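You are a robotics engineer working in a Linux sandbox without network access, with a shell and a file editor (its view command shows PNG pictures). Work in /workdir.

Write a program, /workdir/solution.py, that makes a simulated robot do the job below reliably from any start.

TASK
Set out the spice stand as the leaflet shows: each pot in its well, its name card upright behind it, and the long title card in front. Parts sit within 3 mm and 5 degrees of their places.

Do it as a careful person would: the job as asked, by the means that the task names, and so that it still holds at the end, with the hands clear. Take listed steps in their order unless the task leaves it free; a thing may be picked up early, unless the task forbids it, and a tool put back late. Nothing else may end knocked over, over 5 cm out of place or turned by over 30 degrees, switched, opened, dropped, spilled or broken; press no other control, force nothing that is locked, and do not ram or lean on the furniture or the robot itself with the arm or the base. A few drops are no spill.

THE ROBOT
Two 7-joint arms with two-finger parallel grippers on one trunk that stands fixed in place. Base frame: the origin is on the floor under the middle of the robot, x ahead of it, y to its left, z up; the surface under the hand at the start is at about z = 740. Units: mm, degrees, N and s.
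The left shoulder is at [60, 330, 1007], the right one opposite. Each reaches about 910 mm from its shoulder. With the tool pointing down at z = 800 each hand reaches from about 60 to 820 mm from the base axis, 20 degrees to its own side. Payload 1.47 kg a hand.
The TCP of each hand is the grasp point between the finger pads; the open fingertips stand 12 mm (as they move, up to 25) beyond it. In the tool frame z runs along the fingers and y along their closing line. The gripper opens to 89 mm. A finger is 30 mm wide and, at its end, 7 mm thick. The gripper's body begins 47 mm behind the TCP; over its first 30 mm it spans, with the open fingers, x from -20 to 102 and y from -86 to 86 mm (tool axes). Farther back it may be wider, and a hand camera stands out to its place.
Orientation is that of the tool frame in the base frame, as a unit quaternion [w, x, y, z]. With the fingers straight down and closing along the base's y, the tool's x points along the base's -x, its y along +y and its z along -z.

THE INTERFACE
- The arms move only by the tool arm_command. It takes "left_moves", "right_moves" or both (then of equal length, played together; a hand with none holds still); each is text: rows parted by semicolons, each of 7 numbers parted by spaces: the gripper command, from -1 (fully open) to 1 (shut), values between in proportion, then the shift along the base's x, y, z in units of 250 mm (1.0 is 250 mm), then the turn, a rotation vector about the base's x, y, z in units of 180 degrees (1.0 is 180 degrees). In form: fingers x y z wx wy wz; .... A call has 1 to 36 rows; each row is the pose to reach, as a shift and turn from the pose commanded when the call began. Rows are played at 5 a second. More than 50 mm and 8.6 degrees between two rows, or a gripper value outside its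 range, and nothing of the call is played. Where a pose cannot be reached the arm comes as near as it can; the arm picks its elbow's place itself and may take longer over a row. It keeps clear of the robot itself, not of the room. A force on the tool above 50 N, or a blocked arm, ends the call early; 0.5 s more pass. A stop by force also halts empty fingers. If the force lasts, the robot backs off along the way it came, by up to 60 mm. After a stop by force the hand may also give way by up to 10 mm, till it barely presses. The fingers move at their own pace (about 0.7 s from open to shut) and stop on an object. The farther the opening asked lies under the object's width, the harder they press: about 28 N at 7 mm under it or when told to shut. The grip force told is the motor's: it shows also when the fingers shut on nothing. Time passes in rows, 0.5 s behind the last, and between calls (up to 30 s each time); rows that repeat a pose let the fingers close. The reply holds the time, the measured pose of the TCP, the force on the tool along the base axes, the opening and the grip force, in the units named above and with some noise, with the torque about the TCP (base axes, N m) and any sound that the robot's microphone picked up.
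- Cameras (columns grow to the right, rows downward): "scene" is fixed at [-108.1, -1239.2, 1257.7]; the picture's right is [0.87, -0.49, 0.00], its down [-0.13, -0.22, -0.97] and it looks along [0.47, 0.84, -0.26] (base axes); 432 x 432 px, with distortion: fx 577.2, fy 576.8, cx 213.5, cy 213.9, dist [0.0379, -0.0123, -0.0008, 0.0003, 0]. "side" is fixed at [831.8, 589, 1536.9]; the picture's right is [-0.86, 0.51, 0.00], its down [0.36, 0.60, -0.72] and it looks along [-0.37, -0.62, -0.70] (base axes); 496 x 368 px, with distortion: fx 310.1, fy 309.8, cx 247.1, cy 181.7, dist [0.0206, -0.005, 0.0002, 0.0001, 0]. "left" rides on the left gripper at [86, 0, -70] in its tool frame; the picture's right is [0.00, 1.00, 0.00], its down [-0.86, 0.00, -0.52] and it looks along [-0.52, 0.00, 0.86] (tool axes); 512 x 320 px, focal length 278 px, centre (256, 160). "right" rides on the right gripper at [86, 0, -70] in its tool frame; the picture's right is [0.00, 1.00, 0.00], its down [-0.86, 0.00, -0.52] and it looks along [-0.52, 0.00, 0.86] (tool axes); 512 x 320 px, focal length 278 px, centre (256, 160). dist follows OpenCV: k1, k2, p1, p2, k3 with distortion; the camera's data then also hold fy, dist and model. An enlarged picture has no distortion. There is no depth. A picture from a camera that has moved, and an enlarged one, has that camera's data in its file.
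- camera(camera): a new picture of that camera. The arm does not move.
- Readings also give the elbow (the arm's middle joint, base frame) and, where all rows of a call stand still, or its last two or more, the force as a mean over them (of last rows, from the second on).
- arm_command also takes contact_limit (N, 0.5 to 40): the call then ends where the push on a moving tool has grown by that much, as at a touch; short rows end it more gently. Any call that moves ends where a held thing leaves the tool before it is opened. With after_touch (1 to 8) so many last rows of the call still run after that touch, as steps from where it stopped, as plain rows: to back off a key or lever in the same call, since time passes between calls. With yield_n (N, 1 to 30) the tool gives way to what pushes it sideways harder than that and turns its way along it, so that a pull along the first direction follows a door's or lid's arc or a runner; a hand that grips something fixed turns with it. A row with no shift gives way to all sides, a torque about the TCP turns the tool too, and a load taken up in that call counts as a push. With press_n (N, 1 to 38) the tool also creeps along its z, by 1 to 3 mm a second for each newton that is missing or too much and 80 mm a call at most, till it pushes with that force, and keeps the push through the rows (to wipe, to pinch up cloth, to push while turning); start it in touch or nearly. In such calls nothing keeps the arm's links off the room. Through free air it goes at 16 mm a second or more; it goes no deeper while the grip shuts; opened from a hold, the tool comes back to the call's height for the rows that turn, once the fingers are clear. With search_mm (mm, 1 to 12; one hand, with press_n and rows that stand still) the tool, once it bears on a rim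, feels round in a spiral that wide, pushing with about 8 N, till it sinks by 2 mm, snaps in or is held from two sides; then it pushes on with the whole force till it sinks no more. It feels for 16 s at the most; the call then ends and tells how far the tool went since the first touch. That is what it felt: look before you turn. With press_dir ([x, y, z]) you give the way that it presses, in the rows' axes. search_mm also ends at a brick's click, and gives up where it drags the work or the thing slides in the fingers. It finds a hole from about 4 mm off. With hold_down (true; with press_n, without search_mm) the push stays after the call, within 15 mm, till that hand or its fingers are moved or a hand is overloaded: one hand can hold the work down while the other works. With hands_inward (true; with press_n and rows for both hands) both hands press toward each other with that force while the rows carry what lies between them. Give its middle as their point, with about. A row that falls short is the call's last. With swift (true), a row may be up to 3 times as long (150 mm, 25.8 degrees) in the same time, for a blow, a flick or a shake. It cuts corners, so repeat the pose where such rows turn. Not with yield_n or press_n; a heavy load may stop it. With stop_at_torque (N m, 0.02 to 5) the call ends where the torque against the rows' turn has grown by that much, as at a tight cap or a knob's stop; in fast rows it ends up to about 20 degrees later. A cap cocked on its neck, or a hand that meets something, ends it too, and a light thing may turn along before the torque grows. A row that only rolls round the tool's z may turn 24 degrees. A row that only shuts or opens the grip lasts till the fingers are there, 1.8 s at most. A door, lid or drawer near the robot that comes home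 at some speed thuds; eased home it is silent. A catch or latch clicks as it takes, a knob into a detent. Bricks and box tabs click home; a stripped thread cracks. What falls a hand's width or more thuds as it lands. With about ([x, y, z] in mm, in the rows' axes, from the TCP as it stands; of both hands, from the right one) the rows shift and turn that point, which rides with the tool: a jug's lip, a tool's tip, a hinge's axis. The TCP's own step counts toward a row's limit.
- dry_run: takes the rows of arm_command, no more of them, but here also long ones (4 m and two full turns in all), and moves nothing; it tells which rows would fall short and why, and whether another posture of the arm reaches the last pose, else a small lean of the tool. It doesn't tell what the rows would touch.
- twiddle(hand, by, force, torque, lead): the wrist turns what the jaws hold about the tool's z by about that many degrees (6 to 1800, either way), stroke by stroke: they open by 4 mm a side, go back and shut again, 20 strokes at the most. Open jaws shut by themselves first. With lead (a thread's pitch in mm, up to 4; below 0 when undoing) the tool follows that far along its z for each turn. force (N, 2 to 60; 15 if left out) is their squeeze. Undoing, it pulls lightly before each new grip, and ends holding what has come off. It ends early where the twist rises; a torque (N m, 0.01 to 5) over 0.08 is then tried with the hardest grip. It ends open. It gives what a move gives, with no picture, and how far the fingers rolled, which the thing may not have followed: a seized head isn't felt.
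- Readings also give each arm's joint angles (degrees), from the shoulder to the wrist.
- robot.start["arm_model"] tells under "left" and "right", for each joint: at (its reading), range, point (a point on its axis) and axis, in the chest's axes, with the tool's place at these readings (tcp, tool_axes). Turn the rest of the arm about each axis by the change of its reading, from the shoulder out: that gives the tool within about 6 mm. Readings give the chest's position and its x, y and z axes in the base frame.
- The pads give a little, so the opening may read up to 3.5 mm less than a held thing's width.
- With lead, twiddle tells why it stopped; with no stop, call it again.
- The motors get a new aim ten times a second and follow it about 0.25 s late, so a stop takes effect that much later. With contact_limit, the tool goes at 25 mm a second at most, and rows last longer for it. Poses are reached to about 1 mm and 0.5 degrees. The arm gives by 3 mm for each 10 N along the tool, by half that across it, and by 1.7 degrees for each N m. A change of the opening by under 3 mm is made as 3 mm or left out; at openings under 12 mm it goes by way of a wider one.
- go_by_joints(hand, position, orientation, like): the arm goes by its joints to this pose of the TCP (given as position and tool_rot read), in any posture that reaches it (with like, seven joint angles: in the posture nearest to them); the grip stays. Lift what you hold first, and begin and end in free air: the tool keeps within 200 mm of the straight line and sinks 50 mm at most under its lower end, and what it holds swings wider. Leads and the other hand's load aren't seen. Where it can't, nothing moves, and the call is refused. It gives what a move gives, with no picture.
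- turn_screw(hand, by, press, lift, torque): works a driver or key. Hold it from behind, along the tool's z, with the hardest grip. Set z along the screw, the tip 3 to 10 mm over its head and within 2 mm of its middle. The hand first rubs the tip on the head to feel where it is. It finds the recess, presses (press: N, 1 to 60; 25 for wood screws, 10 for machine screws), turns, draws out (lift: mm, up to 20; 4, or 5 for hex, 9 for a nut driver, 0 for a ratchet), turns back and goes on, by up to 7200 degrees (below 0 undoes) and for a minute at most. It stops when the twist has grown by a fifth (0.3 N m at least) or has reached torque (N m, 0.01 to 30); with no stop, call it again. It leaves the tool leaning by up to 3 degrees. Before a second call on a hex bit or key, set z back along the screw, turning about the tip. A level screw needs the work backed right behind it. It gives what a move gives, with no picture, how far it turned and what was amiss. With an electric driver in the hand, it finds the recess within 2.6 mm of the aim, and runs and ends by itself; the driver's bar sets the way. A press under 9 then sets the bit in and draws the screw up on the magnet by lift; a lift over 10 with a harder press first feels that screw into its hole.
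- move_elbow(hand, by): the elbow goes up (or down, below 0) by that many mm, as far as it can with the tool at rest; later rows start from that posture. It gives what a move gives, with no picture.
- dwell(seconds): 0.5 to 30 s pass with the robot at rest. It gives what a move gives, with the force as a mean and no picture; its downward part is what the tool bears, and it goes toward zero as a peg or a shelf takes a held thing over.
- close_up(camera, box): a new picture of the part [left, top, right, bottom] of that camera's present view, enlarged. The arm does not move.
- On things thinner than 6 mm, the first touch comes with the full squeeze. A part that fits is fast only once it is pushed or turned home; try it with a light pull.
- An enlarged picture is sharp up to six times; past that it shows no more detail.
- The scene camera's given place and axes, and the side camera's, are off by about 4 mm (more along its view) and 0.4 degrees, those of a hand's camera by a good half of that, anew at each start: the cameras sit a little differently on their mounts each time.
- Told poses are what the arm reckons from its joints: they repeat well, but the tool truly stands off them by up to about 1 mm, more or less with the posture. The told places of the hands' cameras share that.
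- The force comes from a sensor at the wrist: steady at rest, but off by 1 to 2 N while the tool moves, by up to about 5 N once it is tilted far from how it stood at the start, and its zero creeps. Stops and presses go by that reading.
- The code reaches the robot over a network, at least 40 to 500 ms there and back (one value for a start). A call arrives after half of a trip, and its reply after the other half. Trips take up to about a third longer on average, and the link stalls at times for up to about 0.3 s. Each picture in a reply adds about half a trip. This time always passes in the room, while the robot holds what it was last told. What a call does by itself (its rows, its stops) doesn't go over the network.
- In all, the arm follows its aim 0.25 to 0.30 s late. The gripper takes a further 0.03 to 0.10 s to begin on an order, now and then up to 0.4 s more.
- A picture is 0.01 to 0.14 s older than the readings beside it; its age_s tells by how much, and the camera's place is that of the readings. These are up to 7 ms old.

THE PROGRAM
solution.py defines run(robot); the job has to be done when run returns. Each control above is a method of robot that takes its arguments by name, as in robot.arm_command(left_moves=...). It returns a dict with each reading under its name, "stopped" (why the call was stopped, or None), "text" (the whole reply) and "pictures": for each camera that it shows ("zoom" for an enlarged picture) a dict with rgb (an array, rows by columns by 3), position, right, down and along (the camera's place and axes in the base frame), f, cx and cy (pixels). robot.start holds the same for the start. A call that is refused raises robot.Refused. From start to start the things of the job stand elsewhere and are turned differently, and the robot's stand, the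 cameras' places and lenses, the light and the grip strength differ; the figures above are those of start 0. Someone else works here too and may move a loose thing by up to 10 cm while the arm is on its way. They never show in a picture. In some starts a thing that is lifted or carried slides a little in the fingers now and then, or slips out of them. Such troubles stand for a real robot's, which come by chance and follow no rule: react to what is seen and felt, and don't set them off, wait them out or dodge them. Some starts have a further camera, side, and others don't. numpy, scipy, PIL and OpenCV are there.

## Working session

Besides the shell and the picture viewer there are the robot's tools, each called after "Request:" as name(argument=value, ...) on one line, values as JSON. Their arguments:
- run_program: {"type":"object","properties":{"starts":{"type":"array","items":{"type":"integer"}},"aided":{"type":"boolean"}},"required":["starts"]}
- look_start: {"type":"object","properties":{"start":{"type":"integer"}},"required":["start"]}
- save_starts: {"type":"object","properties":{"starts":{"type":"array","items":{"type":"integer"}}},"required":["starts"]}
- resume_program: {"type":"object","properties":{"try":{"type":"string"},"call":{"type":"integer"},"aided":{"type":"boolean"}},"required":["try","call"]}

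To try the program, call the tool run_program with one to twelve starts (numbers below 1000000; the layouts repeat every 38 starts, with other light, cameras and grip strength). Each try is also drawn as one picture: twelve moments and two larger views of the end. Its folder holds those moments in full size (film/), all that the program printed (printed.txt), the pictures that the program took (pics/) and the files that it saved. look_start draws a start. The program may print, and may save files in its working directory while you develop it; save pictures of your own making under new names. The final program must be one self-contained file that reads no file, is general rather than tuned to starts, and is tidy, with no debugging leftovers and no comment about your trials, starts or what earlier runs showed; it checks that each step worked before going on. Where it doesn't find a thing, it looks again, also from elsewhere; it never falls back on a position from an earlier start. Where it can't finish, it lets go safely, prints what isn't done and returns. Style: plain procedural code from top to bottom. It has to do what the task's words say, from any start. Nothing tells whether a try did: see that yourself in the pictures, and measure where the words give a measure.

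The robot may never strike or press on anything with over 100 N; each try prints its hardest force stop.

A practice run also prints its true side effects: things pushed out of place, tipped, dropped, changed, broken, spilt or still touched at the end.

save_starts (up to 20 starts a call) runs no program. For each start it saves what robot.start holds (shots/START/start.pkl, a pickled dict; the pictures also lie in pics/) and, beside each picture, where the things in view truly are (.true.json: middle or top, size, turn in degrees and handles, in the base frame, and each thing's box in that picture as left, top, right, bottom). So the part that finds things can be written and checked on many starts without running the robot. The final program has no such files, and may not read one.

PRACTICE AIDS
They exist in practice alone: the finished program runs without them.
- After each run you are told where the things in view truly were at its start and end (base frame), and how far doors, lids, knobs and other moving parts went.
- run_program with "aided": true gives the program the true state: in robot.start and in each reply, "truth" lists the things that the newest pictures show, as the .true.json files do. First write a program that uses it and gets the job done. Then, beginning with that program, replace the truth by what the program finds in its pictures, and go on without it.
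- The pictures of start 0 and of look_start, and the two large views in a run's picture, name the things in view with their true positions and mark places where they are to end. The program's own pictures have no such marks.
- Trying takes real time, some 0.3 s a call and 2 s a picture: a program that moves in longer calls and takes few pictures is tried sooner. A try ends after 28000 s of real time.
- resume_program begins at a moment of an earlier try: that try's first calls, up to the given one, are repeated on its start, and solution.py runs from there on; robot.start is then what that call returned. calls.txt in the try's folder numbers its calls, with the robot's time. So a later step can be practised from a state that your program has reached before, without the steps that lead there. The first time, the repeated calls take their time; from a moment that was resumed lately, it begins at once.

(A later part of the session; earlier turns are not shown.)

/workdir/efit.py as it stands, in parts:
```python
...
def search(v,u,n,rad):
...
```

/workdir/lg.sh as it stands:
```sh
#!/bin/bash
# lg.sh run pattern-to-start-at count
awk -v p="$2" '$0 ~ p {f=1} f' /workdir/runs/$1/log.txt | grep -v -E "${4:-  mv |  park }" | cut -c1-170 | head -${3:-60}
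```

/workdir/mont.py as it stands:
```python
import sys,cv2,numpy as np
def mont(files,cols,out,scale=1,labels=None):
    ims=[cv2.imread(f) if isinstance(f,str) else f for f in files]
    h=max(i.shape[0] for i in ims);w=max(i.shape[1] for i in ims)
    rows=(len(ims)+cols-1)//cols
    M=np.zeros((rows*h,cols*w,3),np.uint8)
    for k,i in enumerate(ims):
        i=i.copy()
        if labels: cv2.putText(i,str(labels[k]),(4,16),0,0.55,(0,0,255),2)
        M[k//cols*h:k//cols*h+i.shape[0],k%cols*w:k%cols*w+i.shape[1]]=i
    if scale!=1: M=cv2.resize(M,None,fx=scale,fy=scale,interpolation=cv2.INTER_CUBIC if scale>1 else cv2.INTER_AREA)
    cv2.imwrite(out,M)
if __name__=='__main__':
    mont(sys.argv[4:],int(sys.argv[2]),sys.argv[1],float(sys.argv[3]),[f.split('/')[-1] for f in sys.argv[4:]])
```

```bash
cd /workdir && python3 dv.py 077_start431 1.5 129 131 134 135 139 141; grep -n "PART paprika card" -A22 runs/077_start431/log.txt | cut -c1-170 | head -40
```

```text
1064:1853.6 PART paprika card
1065-1856.7   mv l [465.  98. 958.] e [ 0.4 -0.2  0.2] 0.3 sl 342 roll 37 w 88.8 F [-0. -0.  1.] j [  8 -16  25]  
1066-1859.4   mv r [ 607. -339.  887.] e [-0.3 -0.3  0. ] 0.1 sl 167 roll 255 w 12.7 F [ 2.  2. -2.] j [-8 18  6]  
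1067-1859.4   fit v129 rack [ 551.9 -245.4  740.    -0.    -0.  -106.3] q 0.90
1068-1859.4   fit v129 paprika card [ 608.9 -336.7  752.    -0.1   -0.  -106.1] q 0.61
1069-1860.8   mv r [ 608. -338.  855.] e [-0.3 -0.1 -0.4] 0.2 sl 173 roll 255 w 12.7 F [ 2.  2. -2.] j [-8 21  6]  
1070-1863.5   mv r [ 608. -338.  817.] e [-0.2  0.3  0.3] 0.2 sl 179 roll 256 w 12.7 F [ 2.  1. -2.] j [-8 25  6]  
1071-1863.5   lower short -0.4
1072-1865.0   mv r [ 608. -338.  817.] e [0. 0. 0.] 0.0 sl 179 roll 256 w 2.4 F [ 2.  1. -2.] j [-8 25  6]  
1073-1866.5   mv r [ 608. -338.  832.] e [-0.2  0.1  0. ] 0.1 sl 177 roll 256 w 2.4 F [ 2.  1. -2.] j [-8 24  6]  
1074-1867.7   mv r [ 608. -337.  867.] e [ 0.4 -0.5  0.9] 0.2 sl 170 roll 255 w 2.4 F [ 2.  1. -2.] j [-8 20  6]  
1075-1871.8   mv r [612.  96. 868.] e [-0.1  0.3  0.1] 0.3 sl 31 roll 232 w 2.4 F [ 2.  1. -2.] j [28 52 15]  
1076-1873.3   mv r [612.  96. 858.] e [ 0.3 -0.1 -0.2] 0.2 sl 32 roll 232 w 2.4 F [ 2.  1. -2.] j [28 52 15]  
1077-1873.3   fit v130 stand [614.5  21.9 740.   -0.   -0.  -90.8] q 0.86
1078-1873.3   fit v131 stand [615.7  23.3 740.1  -0.    0.  -90.4] q 0.83
1079-1873.3 HELD paprika card [0. 0. 0. 0. 0. 0.]
1080-1873.3   fit v132 stand [614.5  21.9 740.   -0.   -0.  -90.8] q 0.85
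1081-1873.3   fit v133 stand [615.9  23.3 740.1  -0.    0.  -90.4] q 0.83
1082-1873.3 HELD paprika card [0. 0. 0. 0. 0. 0.]
1083-1885.0   mv l [510. 201. 958.] e [-0.2  0.2  0.7] 0.2 sl 341 roll 322 w 88.8 F [-1. -0.  1.] j [-20 -16  30]  
1084-1885.8   mv r [612.  96. 866.] e [ 0.2 -0.4  0.1] 0.2 sl 31 roll 232 w 2.4 F [ 2.  1. -2.] j [28 52 15]  
1085-1887.2   mv r [612.  95. 870.] e [-0.1  0.5  0.5] 0.4 sl 31 roll 232 w 2.4 F [ 2.  2. -2.] j [28 51 15]  
1086-1887.2   fit v134 stand [614.3  21.6 740.   -0.   -0.  -90.8] q 0.85
--
1133:1938.5 PART paprika card
1134-1943.5   mv l [465.  97. 958.] e [-0.1 -0.6 -0.1] 0.1 sl 341 roll 36 w 88.8 F [-0. -1.  1.] j [  3 -18  30]  
1135-1949.9   mv r [612.  83. 875.] e [ 0.  -0.2 -0. ] 0.2 sl 70 roll 236 w 2.4 F [ 3.  1. -2.] j [38 42 -8]  
1136-1951.5   mv r [612.  83. 851.] e [-0.3  0.  -0.3] 0.2 sl 74 roll 237 w 2.4 F [ 3.  1. -2.] j [38 43 -8]  
1137-1951.5   fit v145 stand [614.2  21.9 740.   -0.   -0.  -90.7] q 0.91
1138-1951.5   fit v146 stand [615.6  23.3 740.   -0.    0.  -90.4] q 0.85
1139-1951.5 HELD paprika card [ 0.61  0.   -3.75  0.    0.43 -0.  ]
1140-1953.3   mv r [612.  83. 838.] e [-0.  -0.1 -0.1] 0.3 sl 76 roll 237 w 2.4 F [ 3.  1. -2.] j [38 44 -7]  
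1141-1955.0   mv r [612.  83. 832.] e [  3.8   0.1 -12.5] 0.3 sl 76 roll 237 w 2.4 F [ 2.  1. -1.] j [38 45 -7] stopped in row 5 (right hand): the force on the tool chang
1142-1955.0   lower short 13.1
1143-1956.8   mv r [612.  83. 855.] e [ 0.3  0.2 -0.2] 0.0 sl 73 roll 237 w 2.4 F [ 2.  1. -2.] j [38 43 -7]  
1144-1956.8   fit v147 stand [614.3  21.8 740.   -0.   -0.  -90.7] q 0.88
1145-1956.8   fit v148 stand [615.6  23.3 740.1  -0.    0.1 -90.4] q 0.86
1146-1956.8 HELD paprika card [0. 0. 0. 0. 0. 0.]
1147-1968.0   mv l [509. 200. 959.] e [-0.6 -0.4 -0.1] 0.1 sl 340 roll 322 w 88.8 F [-1. -0.  1.] j [-28 -18  38]  
1148-1968.8   mv r [612.  83. 862.] e [-0.2 -0.3  0.5] 0.2 sl 72 roll 237 w 2.4 F [ 2.  1. -2.] j [38 42 -7]  
```

View /workdir/v/a.png

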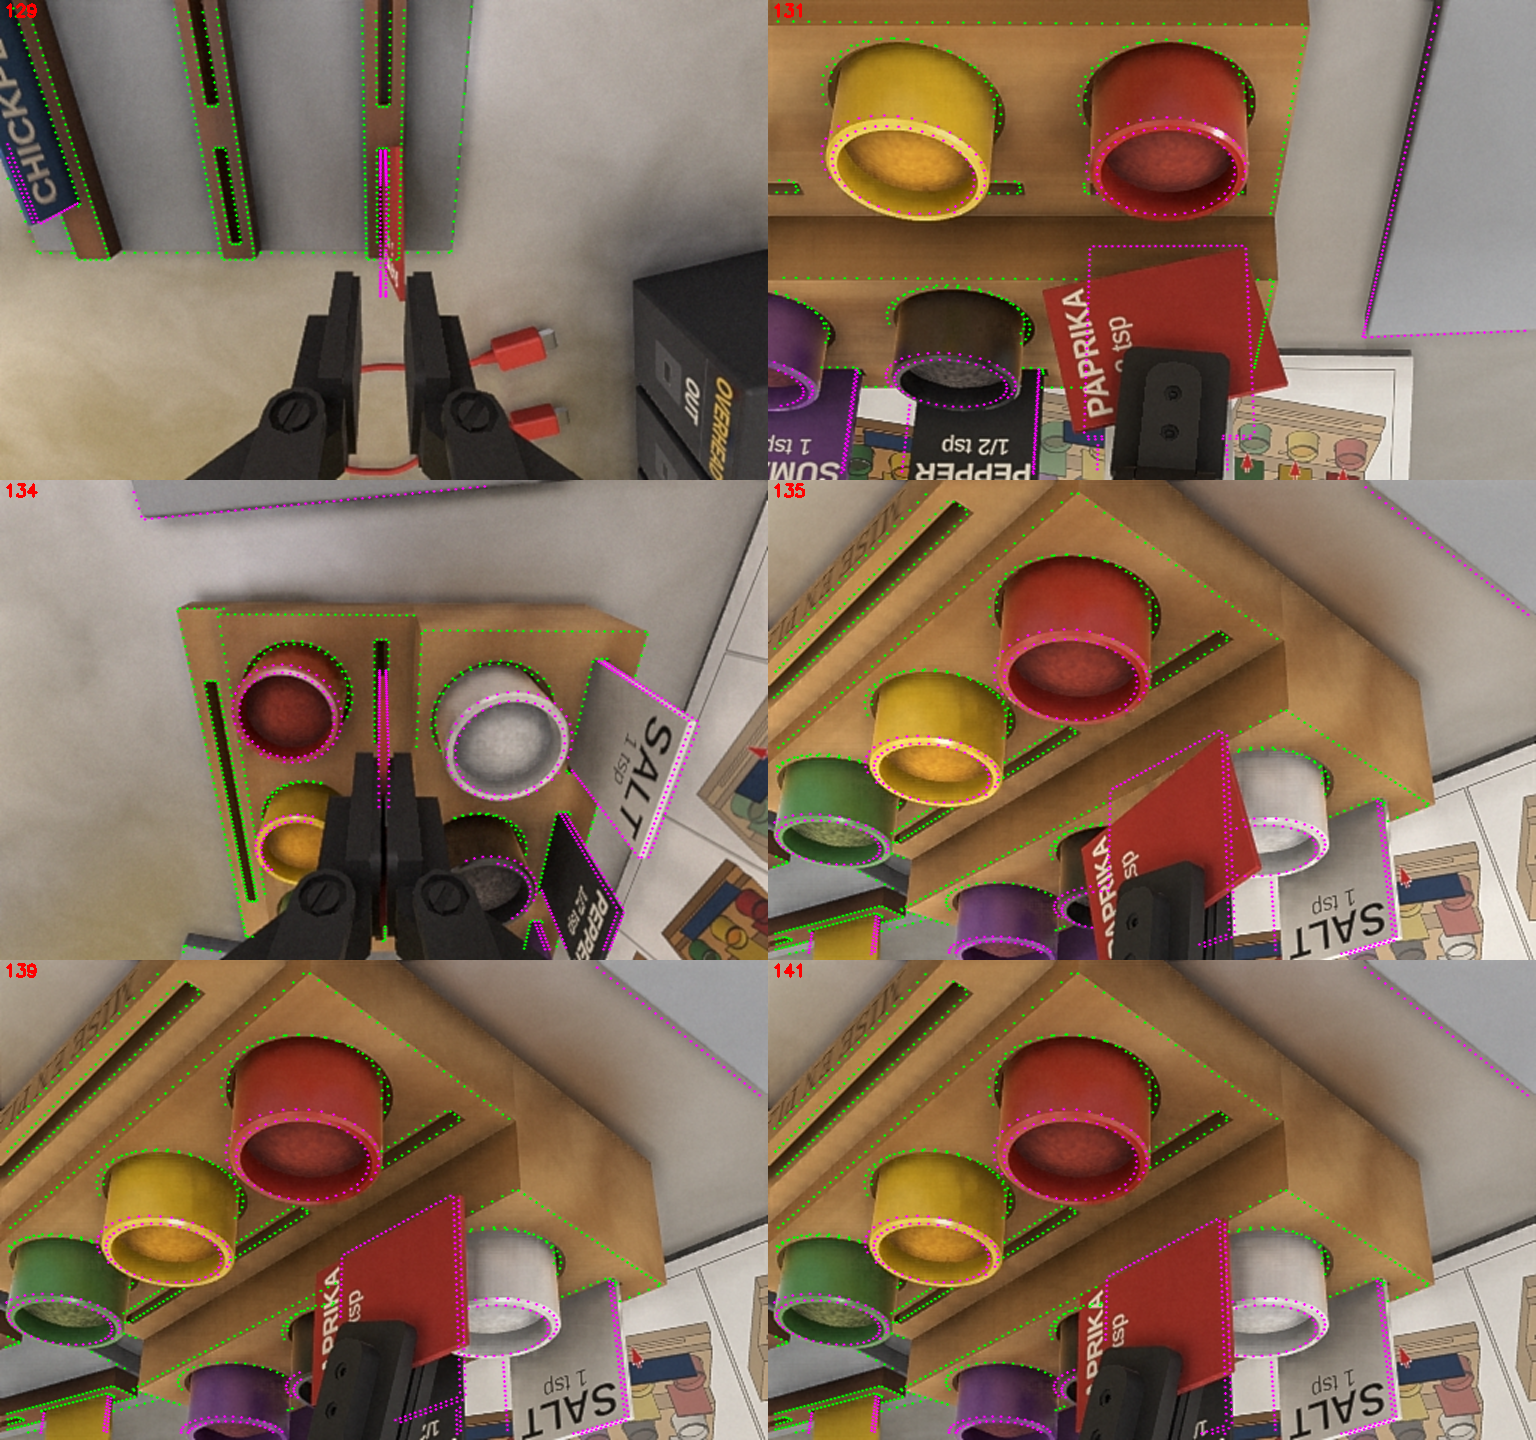

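```bash
cd /workdir && cat src/b_vision.py
```

```text
# ------------------------------------------------------------------- vision

FLAT = (9, 9, 0, 0, 0, 5)  # spreads for a thing that stands on the table
UPRIGHT = (9, 9, 0, 0, 0, 0)  # the same for a round one
TUMBLED = (12, 12, 12, 15, 15, 0)  # for a round one that may lie in any way
STREWN = (12, 12, 12, 15, 15, 15)  # the same for a card
OVERTURNED = at(z=POT_HEIGHT, rx=180)
SURE = 0.62  # the least agreement at which a thing counts as seen
ALIKE = 0.12  # the most that a colour may be in doubt


def make_view(picture, hand, hands):
    """A picture with its camera's pose; hands are the boxes that may block it."""
    u, _, v = np.linalg.svd(np.array([picture["right"], picture["down"], picture["along"]]).T)
    pose = at(*picture["position"])
    pose[:3, :3] = u @ v
    rgb = np.asarray(picture["rgb"], np.float32)
    highlights = 0.4 * ((rgb - 190).clip(0) / 65) ** 2
    image = cv2.GaussianBlur(np.log(rgb + 25) + highlights - GLARE[hand], (0, 0), 0.8)
    return {"hand": hand, "pose": pose, "image": image, "hands": hands, "f": picture["f"],
            "centre": np.array([picture["cx"], picture["cy"]]), "size": np.array(image.shape[1::-1])}


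def camera_pose(view):
    return view["pose"] @ MOUNT[view["hand"]]


def pixels(view, camera, points):
    local = (points - camera[:3, 3]) @ camera[:3, :3]
    return local[..., :2] / local[..., 2:].clip(1) * view["f"] + view["centre"]


def sample(view, spots):
    spots = (spots - 0.5).clip(-9, 9999).astype(np.float32)
    return cv2.remap(view["image"], spots[..., 0], spots[..., 1], cv2.INTER_LINEAR,
                     borderMode=cv2.BORDER_REPLICATE)


def in_sight(view, name, pose, points):
    """Which of a thing's points (in its own frame) the view shows."""
    camera = camera_pose(view)
    points, eye = placed(pose, points), camera[:3, 3]
    spots = pixels(view, camera, points)
    seen = (spots > 4).all(1) & (spots < view["size"] - 4).all(1)
    toward = (eye - points) / norm(eye - points, axis=1)[:, None]
    own = [(pose @ box, half) for box, half in BOXES[name]]
    seen &= ~hidden(points + toward * (4.5 if name == "stand" else 0.3), eye, own, -0.05)
    return seen & ~hidden(points + toward * 3, eye, things(name) + view["hands"], 0.8)


def outline(view, name, pose):
    """The thing's edges that the view shows; for a pot, with the two flanks of its wall."""
    edges = EDGES[name]
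    if name in POTS:
        eye = placed(inv(pose), camera_pose(view)[:3, 3])
        span = np.degrees(np.arccos(POT_RADIUS / max(POT_RADIUS, norm(eye[:2]))))
        flank = line((POT_RADIUS, 0, 2), (POT_RADIUS, 0, POT_HEIGHT - 1), 4 / max(0.01, norm(eye[:2]) / norm(eye)))
        edges = np.vstack([edges] + [placed_edges(at(rz=heading(eye) + turn), flank) for turn in (-span, span)])
    return edges[in_sight(view, name, pose, edges[:, :3])]


def projected(view, camera, pose, edges):
    """Where edge samples fall in the picture, and their normals there."""
    edges = placed_edges(pose, edges)
    spots = pixels(view, camera, edges[:, :3])
    along = pixels(view, camera, edges[:, :3] + 0.1 * edges[:, 3:]) - spots
    return spots, along[:, ::-1] * (1, -1) / (norm(along, axis=1)[:, None] + 1e-9)


def nearest_edges(view, spots, normals, radius):
    """The offset along each normal to a near, clear edge, and that edge's strength."""
    steps = np.arange(-radius - 1.5, radius + 1.51, 0.5)
    across = spots[:, None] + steps[:, None] * normals[:, None]
    along = normals[:, None, ::-1] * (1, -1)
    profile = sum(sample(view, across + k * along) for k in (-1.5, 0, 1.5)) / 3
    slope = norm(profile[:, 2:] - profile[:, :-2], axis=2)
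    before, here, after, steps = slope[:, :-2], slope[:, 1:-1], slope[:, 2:], steps[2:-2]
    merit = (here >= before) * (here > after) * here.clip(0, 0.15) * np.exp(-(steps / radius) ** 2)
    best = np.arange(len(spots)), merit.argmax(1)
    curve = np.minimum(before - 2 * here + after, -1e-9)[best]
    offset = steps[best[1]] + (0.25 * (before - after)[best] / curve).clip(-0.5, 0.5)
    return offset, here[best] * (merit[best] > 0)


def agreement(view, camera, pose, edges):
    """How well the picture bears out these edges: near 0 by chance, at most 1."""
    spots, normals = projected(view, camera, pose, edges)
    steps = 0.7 * np.stack([normals, normals[:, ::-1] * (1, -1)], 1)
    change = ((sample(view, spots[:, None] + steps) - sample(view, spots[:, None] - steps)) ** 2).sum(2)
    return float(np.mean((change[:, 0] - change[:, 1]) / (change.sum(1) + 0.04 ** 2)))


def fit(view, name, guess, spreads, play=2.5):
    """The thing's pose fitted to the picture's edges, and its agreement.

    spreads tell how far the guess may be off along and about its own axes.
    """
    camera, free = camera_pose(view), np.flatnonzero(spreads)
    prior, values = np.array(spreads, float)[free] ** -2, np.zeros(6)
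    for stage, share in enumerate((1, 0.8, 0.6, 0.4, 0.25, 0, 0)):
        pose = guess @ at(*values)
        if stage in (0, 3):
            edges = outline(view, name, pose)
        if len(edges) < 20:
            return guess, 0.0
        radius = max(2.0, share * play * view["f"] / norm(pose[:3, 3] - camera[:3, 3]))
        spots, normals = projected(view, camera, pose, edges)
        offsets, strengths = nearest_edges(view, spots, normals, radius)
        weights = (strengths / 0.1).clip(0, 1) * (strengths > 0.015)
        nudged = [pixels(view, camera, placed(guess @ at(*(values + 1e-3 * unit)), edges[:, :3]))
                  for unit in np.eye(6)[free]]
        slopes, step = ((np.array(nudged) - spots) * normals).sum(2) / 1e-3, np.zeros(len(free))
        for _ in range(6):
            weighted = slopes * weights / (1 + ((step @ slopes - offsets) / (radius / 4)) ** 2)
            step = np.linalg.solve(weighted @ slopes.T + np.diag(prior), weighted @ offsets - prior * values[free])
        values[free] += step
    return guess @ at(*values), agreement(view, camera, guess @ at(*values), edges)


def sweep(view, pose, edges, reach, turns, count=1, cell=1.5):
    """The best matches of the edges when slid in the pose's x-y plane and turned about its z."""
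    size = cv2.getOptimalDFTSize(int(2 * (reach + norm(edges[:, :2], axis=1).max()) / cell) + 8)
    x, y = np.meshgrid(*[(np.arange(size) - size // 2) * cell] * 2)
    levels, fields = np.round(edges[:, 2], 1), {}
    for z in np.unique(levels):
        spots = pixels(view, camera_pose(view), placed(pose, np.stack([x, y, z + 0 * x], -1)))
        plan = cv2.GaussianBlur(sample(view, spots), (0, 0), 0.7)
        down, across = np.gradient(plan, axis=(0, 1))
        field = ((across + 1j * down) ** 2).sum(2)
        inside = (spots > 3).all(2) & (spots < view["size"] - 3).all(2)
        fields[z] = np.fft.fft2((inside * field / (np.abs(field) + 0.025 ** 2)).astype(np.complex64))
    best, best_turn = np.full(x.shape, -np.inf), np.zeros(x.shape)
    for turn in turns:
        turned, total = placed_edges(at(rz=turn), edges), 0
        cells = np.round(turned[:, :2] / cell).astype(int)
        for z, field in fields.items():
            stamp, on = np.zeros(x.shape, np.complex64), levels == z
            np.add.at(stamp, (cells[on, 1], cells[on, 0]), -(turned[on, 3] + 1j * turned[on, 4]) ** 2)
            total = total + field * np.fft.fft2(stamp).conj()
        score = np.fft.ifft2(total).real
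        best_turn[score > best] = turn
        best = np.maximum(best, score)
    best[np.hypot(x, y) > reach] = -np.inf
    found = []
    for _ in range(count):
        peak = np.unravel_index(best.argmax(), best.shape)
        found.append(pose @ at(x[peak], y[peak], rz=best_turn[peak]))
        best[np.hypot(x - x[peak], y - y[peak]) < min(12, reach / 4)] = -np.inf
    return found


def best_fit(view, name, guesses, spreads, play=2.5):
    return max((fit(view, name, guess, spreads, play) for guess in guesses), key=lambda result: result[1])


def fit_in_slot(view, name, slot):
    """A card that stands in this slot, upright or leaning, and its agreement."""
    return best_fit(view, name, [slot @ at(rx=lean) for lean in (0, -6, 6)], (1.2, 0.5, 0.7, 1.5, 0.7, 0.2))


def fit_askew(view, name, guess):
    """A card that may have slid and turned in its own plane from this pose, and its agreement."""
    face = MIDDLE[name] @ at(rx=90)
    slid = sweep(view, guess @ face, placed_edges(inv(face), EDGES[name]), 25, np.arange(-30, 31, 1.5), 2, 1)
    fits = [fit(view, name, pose @ inv(face), (5, 0.05, 5, 0.02, 5, 0.02)) for pose in [guess @ face] + slid]
    return max(fits, key=lambda result: result[1] - norm((result[0] - guess)[:3, 3]) / 150)


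def fit_in_well(view, name, well):
    """A pot that stands in this well, upright or jammed askew, and its agreement."""
    askew = [well @ at(z=4, rz=turn) @ MIDDLE[name] @ at(ry=18) @ inv(MIDDLE[name]) for turn in range(0, 360, 45)]
    fits = [fit(view, name, well, (2, 2, 1, 1, 1, 0), 3), best_fit(view, name, askew, (3, 3, 2, 4, 4, 0), 3)]
    return max(fits, key=lambda result: result[1])


def stood_up(pose):
    """The pose that a part has once it leans neither forward nor back."""
    level = np.cross((0, 1, 0), pose[2, :3])
    return pose @ at(0, 0, 0, *-np.degrees(np.arcsin(pose[2, 1])) * level / norm(level))


def leans(pose):
    return abs(pose[2, 1]) > np.sin(np.radians(2.2))


def colour_misfits(seen):
    """How far these shades are from each of the known colours."""
    differences = seen[..., None, :] - np.log(np.add(list(COLOURS.values()), 25))
    return norm(differences - 0.8 * differences.mean(-1, keepdims=True), axis=-1)


def colour_excess(name, seen):
    """How much worse these shades suit a part's colour than the one that suits them best."""
    misfits = colour_misfits(seen)
    return misfits[..., list(COLOURS).index(name.split()[0])] - misfits.min(-1)


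def shades(view, pose, points):
    return sample(view, pixels(view, camera_pose(view), placed(pose, points))[None])[0]


def plain_border(name, margin):
    """Points on a card's faces, this far inside its edges."""
    length, height = CARD_SIZE[name]
    return EDGES[name][:, :3] * (1 - 2 * margin / length, 1, 1 - 2 * margin / height) + (0, 0, margin)


def colour_doubt(view, name, pose):
    """How far the picture's colour at this pose is from the part's; 1 where it is unseen."""
    if name in POTS:
        points = np.vstack([circle(0, 0, POT_HEIGHT, 20.7), circle(0, 0, 28, POT_RADIUS)])[:, :3]
    else:
        points = np.vstack([plain_border(name, margin) for margin in (3.5, 8)])
    points = points[in_sight(view, name, pose, points)]
    return colour_excess(name, np.median(shades(view, pose, points), axis=0)) if len(points) >= 10 else 1


def blobs(view, name, around, reach, count):
    """Points, level with a given one, before what has a pot's size and this one's colour."""
    camera = camera_pose(view)
    x, y = (grid.ravel() for grid in np.meshgrid(*[np.arange(-reach, reach + 1, 4)] * 2))
    centres = around + np.c_[x, y, 0 * x]
    across = np.cross(centres - camera[:3, 3], camera[:3, 0])
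    axes = np.stack([across, np.cross(centres - camera[:3, 3], across)], 1)
    spokes = circle(0, 0, 0, 1, 16)[:, :2] @ (axes / norm(axes, axis=2, keepdims=True))
    spots = [pixels(view, camera, centres[:, None] + radius * spokes) for radius in (7, 13, *range(16, 35, 3))]
    rings = np.array([sample(view, ring) for ring in spots])
    bounded = (norm(np.diff(rings[2:], axis=0), axis=3).max(0) / 0.2).clip(0, 1).mean(1)
    misfit = colour_misfits(rings[:2])[..., list(COLOURS).index(name.split()[0])].clip(0.1, 0.5).mean((0, 2))
    score = np.where(((spots[1] > 0) & (spots[1] < view["size"])).all((1, 2)), bounded - 3 * misfit, -9)
    for _ in range(count):
        best = centres[score.argmax()]
        score[norm(centres - best, axis=1) < 30] = -9
        yield best


def pot_way_up(view, name, pose):
    """A pot's pose with its plain, shut end as the bottom, and its agreement."""
    eye = camera_pose(view)[:3, 3]
    if placed(inv(pose), eye)[2] < POT_HEIGHT / 2:
        pose = pose @ OVERTURNED
    end = np.vstack([circle(0, 0, POT_HEIGHT, radius) for radius in (4, 10, 14, 17)])[:, :3]
    seen, ray = shades(view, pose, end).mean(1), placed(pose, (0, 0, POT_HEIGHT)) - eye
    if np.median(np.abs(seen - end @ np.linalg.lstsq(end, seen, rcond=None)[0])) < 0.03:
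        pose = pose @ OVERTURNED
    return best_fit(view, name, [at(*share * ray) @ pose for share in (0, -0.06, -0.12, 0.06, 0.12)], TUMBLED)


def fit_tumbled(view, name, centre):
    """A pot in any attitude about this point, and its agreement."""
    eye, guesses = camera_pose(view)[:3, 3], []
    x, y, z = eye - centre
    facing = at(*eye, rz=heading((x, y))) @ at(ry=heading((z, np.hypot(x, y))))
    for distance, tilt in itertools.product(norm(eye - centre) + np.arange(-44, 45, 22), range(6, 180, 12)):
        plane, attitude = facing @ at(z=-distance), at(ry=tilt) @ inv(MIDDLE[name])
        edges = placed_edges(attitude, outline(view, name, plane @ attitude))
        edges[:, :2] *= distance / (distance - edges[:, 2:3])
        edges[:, 2::3] = 0
        if len(edges):
            guesses += [pose @ attitude for pose in sweep(view, plane, edges, 26, range(0, 360, 10), 1, 2)]
    return pot_way_up(view, name, best_fit(view, name, guesses or [at(*centre)], TUMBLED)[0])


def patches(view, name):
    """The four corners of each smooth patch of the picture that has this card's colour."""
    found, letters = [], cv2.getStructuringElement(cv2.MORPH_ELLIPSE, (int(view["f"] / 40) * 2 + 1,) * 2)
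    for blur, limit in itertools.product((0.01, 1.5), (0.007, 0.012, 0.02, 0.035, 0.06, 0.12, 9)):
        image = cv2.GaussianBlur(view["image"], (0, 0), blur)
        mask = (colour_excess(name, image) < ALIKE) & (norm(np.gradient(image, axis=(0, 1)), axis=(0, 3)) < limit)
        mask = cv2.morphologyEx(mask.astype(np.uint8), cv2.MORPH_OPEN, np.ones((2, 2)))
        masks = mask, cv2.morphologyEx(mask, cv2.MORPH_CLOSE, letters)
        for contour in sum((cv2.findContours(mask, cv2.RETR_LIST, cv2.CHAIN_APPROX_SIMPLE)[0] for mask in masks), ()):
            hull = cv2.convexHull(contour).astype(np.float32)
            if len(hull) < 4 or cv2.contourArea(hull) < (view["f"] / 20) ** 2:
                continue
            corners = cv2.approxPolyN(hull, 4).reshape(4, 2).astype(float) + 0.5
            outward = (corners - corners.mean(0)) * -np.sign(cv2.contourArea(contour, True))  # holes shrink
            corners += 2.5 * outward / (norm(outward, axis=1)[:, None] + 1e-9)
            if all(norm(corners[:, None] - known, axis=2).min(1).max() > 2.5 for known in found):
                found.append(corners)
    return found


def patch_poses(view, name):
    """The poses above the table in which the card would cover one of these patches."""
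    face = np.array([(-0.5, 0), (0.5, 0), (0.5, 1), (-0.5, 1)]) * CARD_SIZE[name] @ np.eye(2, 3)
    for corners, first in itertools.product(patches(view, name), (0, 1)):
        rays = (np.roll(corners, first, 0) - view["centre"]) / view["f"]
        solutions = cv2.solvePnPGeneric(face, rays, np.eye(3), None, flags=cv2.SOLVEPNP_IPPE)[1:]
        for turn, shift, error in zip(*solutions) if solutions[0] else []:
            if error[0] * norm(shift) < 6 and norm(shift) < 650:
                pose = camera_pose(view) @ at(*shift[:, 0], *np.degrees(turn[:, 0])) @ at(rx=-90)
                if -70 < centre_of(name, pose)[2] - TABLE < 150:
                    yield pose


def level_edges(view, size):
    """The middle and the heading that each straight edge of the picture has if it is level and this long."""
    camera, grey = camera_pose(view), (80 * (view["image"].mean(2) - 3)).clip(0, 255).astype(np.uint8)
    for scale in (0.9, 0.5):
        found = cv2.createLineSegmentDetector(cv2.LSD_REFINE_STD, scale, 0.6, 0.7).detect(grey)[0]
        for ends in () if found is None else found.reshape(-1, 2, 2) + 0.5:
            rays = np.c_[(ends - view["centre"]) / view["f"], (1, 1)] @ camera[:3, :3].T
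            rays /= np.maximum(-rays[:, 2:], 0.1)
            a, b = camera[:3, 3] + rays * (size - 1) / norm(rays[1] - rays[0])
            yield at(*(a + b) / 2, rz=heading(b - a))


def edge_poses(view, name, around, reach):
    """The likeliest poses near this point in which a side of the card would lie along an edge of the picture."""
    (length, height), camera, options = CARD_SIZE[name], camera_pose(view), []
    rim, border = EDGES[name][::3], plain_border(name, 4)[::6]
    soft = dict(view, image=4 * cv2.GaussianBlur(view["image"], (0, 0), 2))

    def merit(pose):
        ray = placed(inv(pose), camera[:3, 3])
        if not -12 < placed(pose, rim[:, :3])[:, 2].min() - TABLE < 65 or abs(ray[1]) < 0.3 * norm(ray):
            return -1
        return agreement(soft, camera, pose, rim) - colour_excess(name, np.median(shades(view, pose, border), axis=0))

    for size, side in ((length, at()), (height, at(z=length / 2, ry=90) @ inv(MIDDLE[name]))):
        for edge in level_edges(view, size):
            if -10 < edge[2, 3] - TABLE < 120 and norm(edge[:2, 3] - around[:2]) < reach:
                options.append(max((edge @ at(rx=tilt) @ side for tilt in range(0, 360, 5)), key=merit))
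    return sorted(options, key=merit)[-16:]


def lettering(view, name, pose):
    """How much the picture's brightness varies along the lines where a card has its name."""
    length, height = CARD_SIZE[name]
    text = list(itertools.product(np.linspace(-0.3, 0.3, 30) * length, [0], np.linspace(0.62, 0.88, 10) * height))
    return np.median(np.abs(np.diff(shades(view, pose, text).mean(1).reshape(30, 10), axis=0)), axis=0).max()


def credit(view, name, pose, quality):
    """A card's agreement, less where it is hidden, off colour, blank or seen edge on, or rests on nothing."""
    ray = placed(inv(pose @ MIDDLE[name]), camera_pose(view)[:3, 3])
    border, in_slot = plain_border(name, 2), DEPTH if pose[2, 2] > 0.5 else -1
    border = border[(border[:, 1] * np.copysign(1, ray[1]) > 0) & (border[:, 2] > in_slot * (pose[2, 2] > 0.98))]
    shown = np.mean(in_sight(view, name, pose, border) & (colour_excess(name, shades(view, pose, border)) < ALIKE))
    above_slots = EDGES[name][EDGES[name][:, 2] > in_slot][::5, :3]
    sunk = -clearance(placed(pose, above_slots), things(name) + [TABLE_TOP])
    afloat = clearance(placed(pose, EDGES[name][::5, :3]), things(name) + [TABLE_TOP])
    quality *= (0.6 + 0.4 * shown) * min(1, shown / 0.6) * min(1, abs(ray[1]) / norm(ray) / 0.4)
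    quality *= 0.5 + 0.5 * min(1, lettering(view, name, pose) * norm(ray) / view["f"] / 0.03)
    return quality - max(0, max(sunk, afloat) - 1 - 4 * norm(ray) / view["f"]) / 60


def flat_poses(view, name, around, reach):
    """The poses near this point in which the card would lie flat on the table, along edges of the picture."""
    face = MIDDLE[name] @ at(rx=90)
    table = at(around[0], around[1], TABLE + CARD_THICKNESS / 2)
    edges = rectangle(0, 0, 1, *np.divide(CARD_SIZE[name], 2))
    return [pose @ inv(face) for pose in sweep(view, table, edges, reach, range(0, 180, 3), 4, 2)]


def card_way_up(view, name, pose):
    """A card's pose with its printed end as the top."""
    return max(pose, pose @ at(z=CARD_SIZE[name][1], ry=180), key=lambda way: lettering(view, name, way))


def fit_strewn(view, name, last, reach):
    """A card in any attitude anywhere in the view, above all within reach of its last pose, and its credit."""
    options, area = [], (view, name, last[:3, 3], reach)
    for guess in [last, *flat_poses(*area), *edge_poses(*area), *patch_poses(view, name)]:
        pose = card_way_up(view, name, fit(view, name, guess, STREWN, 4)[0])
        pose, quality = fit(view, name, pose, STREWN)
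        options.append((pose, credit(view, name, pose, quality)))
    return max(options, key=lambda option: option[1])
```

```bash
cd /workdir && grep -H "HELD.*card" runs/0[5-7]*/log.txt | python3 -c "
import sys,re,numpy as np
n=0
for l in sys.stdin:
    v=np.array(re.search(r'\[(.*)\]',l).group(1).split(),float); n+=1
    if abs(v[4])>8 or np.hypot(v[0],v[2])>9: print(l.split('/')[1], l.split(':')[1].strip()[:40], v[[0,2,4]])
print(n)
"; grep -l "could not be seated" runs/*/log.txt; ./lg.sh 077_start431 "The paprika card is put off" 200 "  mv |  park |  fit " | tail -n 62 | cut -c1-150
```

```text
051_start210 203.4 HELD salt card [  0.53  -0.   -18. [  0.53 -18.75   0.66]
054_start305 280.9 HELD pepper card [  0.19   0.01 -1 [  0.19 -11.37  -0.15]
054_start307 216.8 HELD salt card [ -0.56   0.01 -13. [-5.600e-01 -1.341e+01  1.000e-02]
059_start6 561.4 HELD pepper card [-10.12   0.01  - [-10.12  -5.55   8.23]
062_start26 502.1 HELD salt card [ 16.74  -0.     2. [ 16.74   2.01 -25.56]
062_start26 506.7 HELD salt card [-13.17   0.01   0. [-13.17   0.4   22.98]
062_start31 675.8 HELD oregano card [ -0.79  -0.   - [ -0.79 -13.51  -0.03]
067_start431 393.6 HELD turmeric card [  0.68  -0.01  [  0.68 -14.36   0.  ]
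077_start431 1887.2 HELD paprika card [  1.88  -0.    [  1.88   6.47 -13.18]
077_start431 2230.2 HELD paprika card [  0.32   0.    [  0.32 -20.18  -1.16]
077_start431 2233.2 HELD paprika card [-0.37  0.   17 [-0.37 17.28 -0.26]
602
runs/046_start23/log.txt
runs/060_start4/log.txt
runs/062_start26/log.txt
runs/077_start431/log.txt
Trouble: the paprika card slipped out of the fingers.
2572.2 REGROUP None lost {'paprika card': array([612.,  98., 822.])}  right joints allow a turn about the tool's z of: [260.0, -140.0] 
2583.1 PULL [0. 0. 0.]
2583.1 PART paprika card
2596.1 TUMBLED v230 paprika card [571.  96. 822.] tilt 38 top -116 q 0.46 True TRUE [426.0, -487.0, 741.0] 90
2608.1 TUMBLED v231 paprika card [583.  99. 781.] tilt 107 top -2 q 0.24 False TRUE [426.0, -487.0, 741.0] 90
2617.1 TUMBLED v232 paprika card [577.  92. 794.] tilt 47 top -102 q 0.20 True TRUE [426.0, -487.0, 741.0] 90
2628.3 TUMBLED v233 paprika card [556.  96. 808.] tilt 49 top 125 q 0.57 True TRUE [426.0, -487.0, 741.0] 90
2638.0 TUMBLED v234 paprika card [565.  93. 800.] tilt 46 top 152 q 0.30 True TRUE [426.0, -487.0, 741.0] 90
2644.7 TUMBLED v235 paprika card [583.  95. 789.] tilt 113 top 0 q 0.36 True TRUE [426.0, -487.0, 741.0] 90
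2651.7 TUMBLED v236 paprika card [536.  86. 816.] tilt 38 top 139 q 0.34 True TRUE [426.0, -487.0, 741.0] 90
2662.0 TUMBLED v237 paprika card [560. 114. 794.] tilt 89 top -1 q 0.40 True TRUE [426.0, -487.0, 741.0] 90
2667.4 TUMBLED v238 paprika card [559.  85. 806.] tilt 42 top 141 q 0.36 True TRUE [426.0, -487.0, 741.0] 90
2677.0 TUMBLED v239 paprika card [659. 120. 741.] tilt 90 top 129 q 0.00 False TRUE [426.0, -487.0, 741.0] 90
2688.0 TUMBLED v240 paprika card [659.  27. 816.] tilt 77 top 176 q 0.04 False TRUE [426.0, -487.0, 741.0] 90
2692.4 TUMBLED v241 paprika card [691. 108. 741.] tilt 90 top 180 q 0.00 False TRUE [426.0, -487.0, 741.0] 90
2703.4 TUMBLED v242 paprika card [747.  23. 761.] tilt 13 top -3 q 0.00 False TRUE [426.0, -487.0, 741.0] 90
2713.8 TUMBLED v243 paprika card [660.  23. 798.] tilt 94 top 0 q 0.06 False TRUE [426.0, -487.0, 741.0] 90
2718.8 TUMBLED v244 paprika card [742.  16. 764.] tilt 19 top -15 q 0.00 False TRUE [426.0, -487.0, 741.0] 90
2729.6 TUMBLED v245 paprika card [669. -49. 818.] tilt 45 top 0 q 0.01 False TRUE [426.0, -487.0, 741.0] 90
2738.5 TUMBLED v246 paprika card [665. -57. 814.] tilt 85 top 160 q 0.02 False TRUE [426.0, -487.0, 741.0] 90
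2747.7 TUMBLED v247 paprika card [666. -57. 821.] tilt 127 top 0 q 0.02 True TRUE [426.0, -487.0, 741.0] 90
2759.5 TUMBLED v248 paprika card [541.  94. 801.] tilt 17 top -166 q 0.34 True TRUE [426.0, -487.0, 741.0] 90
Trouble: the right arm was stopped: it fell short.
2764.0 REGROUP None lost {'paprika card': array([612.,  98., 822.])}  right hand out of reach, approached as far as the arm can: row 6 (row 6: the arm
2770.0 PULL [0. 0. 0.]
2770.0 PART paprika card
2782.9 TUMBLED v251 paprika card [565.  95. 806.] tilt 43 top -87 q 0.15 True TRUE [426.0, -487.0, 741.0] 90
Traceback (most recent call last):
  File "solution.py", line 2075, in run
    _run(robot)
    ~~~~^^^^^^^
  File "solution.py", line 1979, in run
    finish()
    ~~~~~~^^
  File "solution.py", line 1949, in finish
    if not any([persist(set_part, name) for name in persist(inspect)]):
                ~~~~~~~^^^^^^^^^^^^^^^^
  File "solution.py", line 1927, in persist
    return step(*arguments)
  File "solution.py", line 1999, in g
    r = f(*a, **k)
  File "solution.py", line 1893, in set_part
    (recover_pot if name in POTS else recover_card)(name)
    ~~~~~~~~~~~~~~~~~~~~~~~~~~~~~~~~~~~~~~~~~~~~~~~^^^^^^
  File "solution.py", line 1999, in g
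    r = f(*a, **k)
  File "solution.py", line 1860, in recover_card
    pose = find_fallen(name)
  File "solution.py", line 1082, in find_fallen
    pose = examine(name, suspect)
  File "solution.py", line 1052, in examine
    views.append(take_view(hand, centre_of(name, pose), span))
                 ~~~~~~~~~^^^^^^^^^^^^^^^^^^^^^^^^^^^^^^^^^^^
  File "solution.py", line 1998, in g
    if before: before(*a, **k)
               ~~~~~~^^^^^^^^^
  File "solution.py", line 2093, in _dog
    if _tm.time() - _T0 > 1800: raise _Late("watchdog")
                                ^^^^^^^^^^^^^^^^^^^^^^^
<run_path>._Late: watchdog
EXC <run_path>._Late: watchdog
```

```bash
cd /workdir && grep -B42 -A3 "Trouble: the paprika card slipped" runs/077_start431/log.txt | cut -c1-200; grep -n -i "left the tool\|leaves\|slipped" runs/07[37]*/calls.txt | head -5; grep -h "REGROUP" runs/0[67]*/log.txt | grep "lost {'" | cut -c1-200 | head -30
```

```text
2490.9 TUMBLED v225 paprika card [ 289. -702.  741.] tilt 90 top 174 q 0.98 True TRUE [290.0, -702.0, 741.0] 90
2490.9 LASTSLIDE paprika card [ 289. -702.  758.] turn -5 to [ 203. -702.  758.]
2490.9   park left [ 561.  479. 1020.] [ -22.    9.    6.   98.   -1.   73. -121.] 
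2500.2   mv r [ 288. -702.  809.] e [ 0.   1.  -0.3] 0.1 sl 285 roll 143 w 72.0 F [ 3.  0. -1.] j [-50   9  -8]  
2503.8   mv r [ 289. -702.  758.] e [ 0.   0.1 -3.8] 0.2 sl 288 roll 143 w 72.0 F [ 3.  1. -0.] j [-50  17  -8] stopped in row 15 (right hand): the force on the tool changed by as much as was asked; t
2503.8   lower short 3.8
2509.4   mv r [ 203. -702.  757.] e [-0.1 -0.1  0.7] 0.5 sl 327 roll 159 w 72.8 F [7. 1. 4.] j [-58  12 -10]  
2510.2   mv r [ 205. -701.  758.] e [-0.7  0.4  2.2] 0.2 sl 326 roll 158 w 72.0 F [ 3.  1. -1.] j [-58  12 -10]  
2512.5   mv r [ 205. -702.  828.] e [ 0.8 -0.  -0.1] 0.1 sl 319 roll 158 w 72.0 F [ 3.  0. -1.] j [-57   0 -12]  
2512.5   park left [ 561.  479. 1020.] [ -22.    9.    6.   98.   -1.   73. -121.] 
2515.7   mv r [ 238. -722.  889.] e [ 0.4  0.5 -0.5] 0.2 sl 216 roll 214 w 88.8 F [ 3.  0. -2.] j [-53   8  -9]  
2515.7   fit v226 paprika card [611.4  96.3 757.   -0.   -0.  -90.7] q 0.00
2515.7   fit v226 paprika card [ 648.1 -199.1  752.    -0.    -0.  -106.4] q 0.00
2515.7   fit v226 paprika card [ 627.7 -268.1  752.    -0.    -0.  -106.4] q 0.00
2515.7   fit v226 paprika card [ 607.4 -337.2  752.    -0.    -0.  -106.4] q 0.00
2515.7   fit v226 paprika card [ 571.4 -176.4  752.    -0.    -0.  -106.4] q 0.00
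2515.7   fit v226 paprika card [ 551.  -245.5  752.    -0.    -0.  -106.4] q 0.00
2515.7   fit v226 paprika card [ 530.6 -314.5  752.    -0.    -0.  -106.4] q 0.00
2515.7 TUMBLED v226 paprika card [ 205. -703.  740.] tilt 90 top 179 q 0.98 True TRUE [206.0, -704.0, 741.0] 90
2522.1   mv r [ 240. -684.  889.] e [-0.1  0.4  0.1] 0.1 sl 304 roll 268 w 88.8 F [ 3.  1. -2.] j [-49  -7  -7]  
2522.1   fit v227 paprika card [611.4  96.3 757.   -0.   -0.  -90.7] q 0.00
2522.1   fit v227 paprika card [ 648.1 -199.1  752.    -0.    -0.  -106.4] q 0.00
2522.1   fit v227 paprika card [ 627.7 -268.1  752.    -0.    -0.  -106.4] q 0.00
2522.1   fit v227 paprika card [ 607.4 -337.2  752.    -0.    -0.  -106.4] q 0.00
2522.1   fit v227 paprika card [ 571.4 -176.4  752.    -0.    -0.  -106.4] q 0.00
2522.1   fit v227 paprika card [ 551.  -245.5  752.    -0.    -0.  -106.4] q 0.00
2522.1   fit v227 paprika card [ 530.6 -314.5  752.    -0.    -0.  -106.4] q 0.00
2522.1 TUMBLED v227 paprika card [ 206. -704.  740.] tilt 90 top 179 q 0.98 True TRUE [206.0, -704.0, 741.0] 90
2522.1 FACEGRIP [ 164. -679.  740.] [ 0.86 -0.51  0.  ] [-0.51 -0.86 -0.01] in card [24. -0. 74.] [-0.5  -0.   -0.87] seat 0
2522.1   park left [ 561.  479. 1020.] [ -22.    9.    6.   98.   -1.   73. -121.] 
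2536.3   mv r [ 131. -660.  837.] e [ 0.  -0.4  0.1] 0.1 sl 423 roll 213 w 14.8 F [ 5.  1. -2.] j [ -32  -79 -120]  
2538.2   mv r [ 132. -659.  781.] e [-0.5 -0.4  0.2] 0.2 sl 389 roll 222 w 14.8 F [ 5.  1. -2.] j [ -27  -83 -130]  
2539.8   mv r [ 131. -660.  739.] e [0.  0.9 0.3] 0.2 sl 359 roll 226 w 14.8 F [ 5.  1. -2.] j [ -21  -85 -134]  
2542.4   mv r [ 164. -679.  740.] e [ 0.1  0.4 -0.2] 0.2 sl 360 roll 226 w 14.8 F [ 5.  1. -2.] j [ -17  -91 -133]  
2542.4   lower short -0.4
2543.8   mv r [ 164. -679.  741.] e [0. 0. 0.] 0.0 sl 360 roll 226 w 2.4 F [5. 1. 1.] j [ -17  -91 -133]  
2545.2   mv r [ 164. -679.  755.] e [-0.   0.5  0.2] 0.2 sl 371 roll 224 w 2.4 F [ 5.  1. -2.] j [ -18  -90 -131]  
2547.8   mv r [ 164. -678.  954.] e [-0.5  0.5 -0.1] 0.2 sl 471 roll 191 w 2.4 F [ 5.  1. -2.] j [-34 -80 -90]  
2559.1   mv r [ 390. -480. 1020.] e [-0.1  0.2  0.2] 0.3 sl 261 roll 309 w 2.4 F [ 3.  1. -1.] j [-60 -26  30]  
2560.9   park right [ 381. -479. 1049.] [ -21.  -25.   -3.  127.   -2.   77. -128.] stopped (right hand): the held thing left the tool; the commanded pose is now the measured one
2560.9 RECOVERED paprika card right
2565.7   mv l [466.  98. 958.] e [-0.5 -0.2  0.6] 0.3 sl 341 roll 36 w 88.8 F [ 0. -0.  1.] j [ -8 -20  42]  
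Trouble: the paprika card slipped out of the fingers.
2572.2 REGROUP None lost {'paprika card': array([612.,  98., 822.])}  right joints allow a turn about the tool's z of: [260.0, -140.0] 
2573.4   mv r [613.  75. 955.] e [-1.1  0.3 -0.1] 0.3 sl 84 roll 239 w 0.0 F [ 3.  2. -0.] j [12 34 23]  
2576.0   park right [ 561. -479. 1020.] [ -19.    9.    3.   98.   -0.   74. -122.] 
 204.5 REGROUP None lost {'salt card': array([ 690., -288.,  841.])}  right joints allow a turn about the tool's z of: [300.0, -70.0] 
 357.6 REGROUP None lost {'sumac card': array([ 686., -217.,  820.])}  right joints allow a turn about the tool's z of: [280.0, -100.0] 
 270.3 REGROUP stopped in row 4 (right hand): the held thing left the tool; the commanded pose is now the measured one lost {'pepper card': array([ 772., -294.,  846.])}  right joints allow a turn abo
 900.7 REGROUP None lost {'paprika card': array([ 771., -365.,  870.])}  right joints allow a turn about the tool's z of: [280.0, -90.0] 
1205.0 REGROUP None lost {'turmeric card': array([ 751., -187.,  879.])}  right joints allow a turn about the tool's z of: [270.0, -100.0] 
1241.7 REGROUP None lost {'turmeric card': array([ 751., -187.,  879.])}  right joints allow a turn about the tool's z of: [90.0, -290.0] 
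1284.3 REGROUP None lost {'turmeric card': array([ 751., -187.,  879.])}  right joints allow a turn about the tool's z of: [90.0, -290.0] 
1326.2 REGROUP None lost {'turmeric card': array([ 751., -187.,  879.])}  right joints allow a turn about the tool's z of: [90.0, -290.0] 
 356.3 REGROUP None lost {'paprika card': array([ 681., -424.,  836.])}  right joints allow a turn about the tool's z of: [290.0, -90.0] 
 676.8 REGROUP None lost {'oregano card': array([ 607., -276.,  797.])}  right joints allow a turn about the tool's z of: [260.0, -130.0] 
 190.0 REGROUP None lost {'salt card': array([ 651., -372.,  838.])}  right joints allow a turn about the tool's z of: [290.0, -70.0] 
 476.6 REGROUP None lost {'turmeric card': array([647., -85., 851.])}  right joints allow a turn about the tool's z of: [270.0, -130.0] 
 748.3 REGROUP None lost {'turmeric card': array([616., -92., 791.])}  right joints allow a turn about the tool's z of: [250.0, -130.0] 
 791.0 REGROUP None lost {'turmeric card': array([616., -92., 791.])}  right joints allow a turn about the tool's z of: [240.0, -140.0] 
 833.2 REGROUP None lost {'turmeric card': array([616., -92., 791.])}  right joints allow a turn about the tool's z of: [240.0, -140.0] 
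 189.5 REGROUP None lost {'salt card': array([ 610., -203.,  839.])}  right joints allow a turn about the tool's z of: [290.0, -130.0] 
 535.7 REGROUP None lost {'title card': array([514.,   2., 827.])}  right joints allow a turn about the tool's z of: [260.0, -160.0] 
 642.1 REGROUP None lost {'title card': array([438., -19., 762.])}  left joints allow a turn about the tool's z of: [130.0, -240.0] 
 375.4 REGROUP None lost {'paprika card': array([603.,  15., 851.])}  right joints allow a turn about the tool's z of: [250.0, -130.0] 
 460.8 REGROUP None lost {'paprika card': array([603.,  15., 851.])} right joints allow a turn about the tool's z of: [60.0, -280.0] 
 540.5 REGROUP None lost {'paprika card': array([615.,  13., 773.])}  left joints allow a turn about the tool's z of: [330.0, -40.0] 
 592.0 REGROUP None lost {'paprika card': array([615.,  13., 773.])}  left joints allow a turn about the tool's z of: [330.0, -40.0] 
 278.4 REGROUP None lost {'pepper card': array([ 734., -309.,  806.])}  right joints allow a turn about the tool's z of: [280.0, -110.0] 
 461.6 REGROUP stopped in row 5 (left hand): the held thing left the tool; the commanded pose is now the measured one lost {'oregano pot': array([751., 173., 857.])}  left joints allow a turn about th
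 696.0 REGROUP None lost {'title card': array([ 577., -283.,  812.])}  right joints allow a turn about the tool's z of: [260.0, -110.0] 
 936.5 REGROUP None lost {'title card': array([ 577., -283.,  812.])}  right joints allow a turn about the tool's z of: [360.0, -30.0] 
1180.6 REGROUP None lost {'title card': array([ 577., -283.,  812.])}  right joints allow a turn about the tool's z of: [360.0, -30.0] 
1439.3 REGROUP None lost {'title card': array([ 577., -283.,  812.])}  right joints allow a turn about the tool's z of: [360.0, -30.0] 
 477.2 REGROUP None lost {'oregano card': array([ 673., -168.,  851.])}  right joints allow a turn about the tool's z of: [270.0, -110.0] 
 766.9 REGROUP None lost {'title card': array([ 597., -233.,  827.])}  right joints allow a turn about the tool's z of: [270.0, -100.0] 
```

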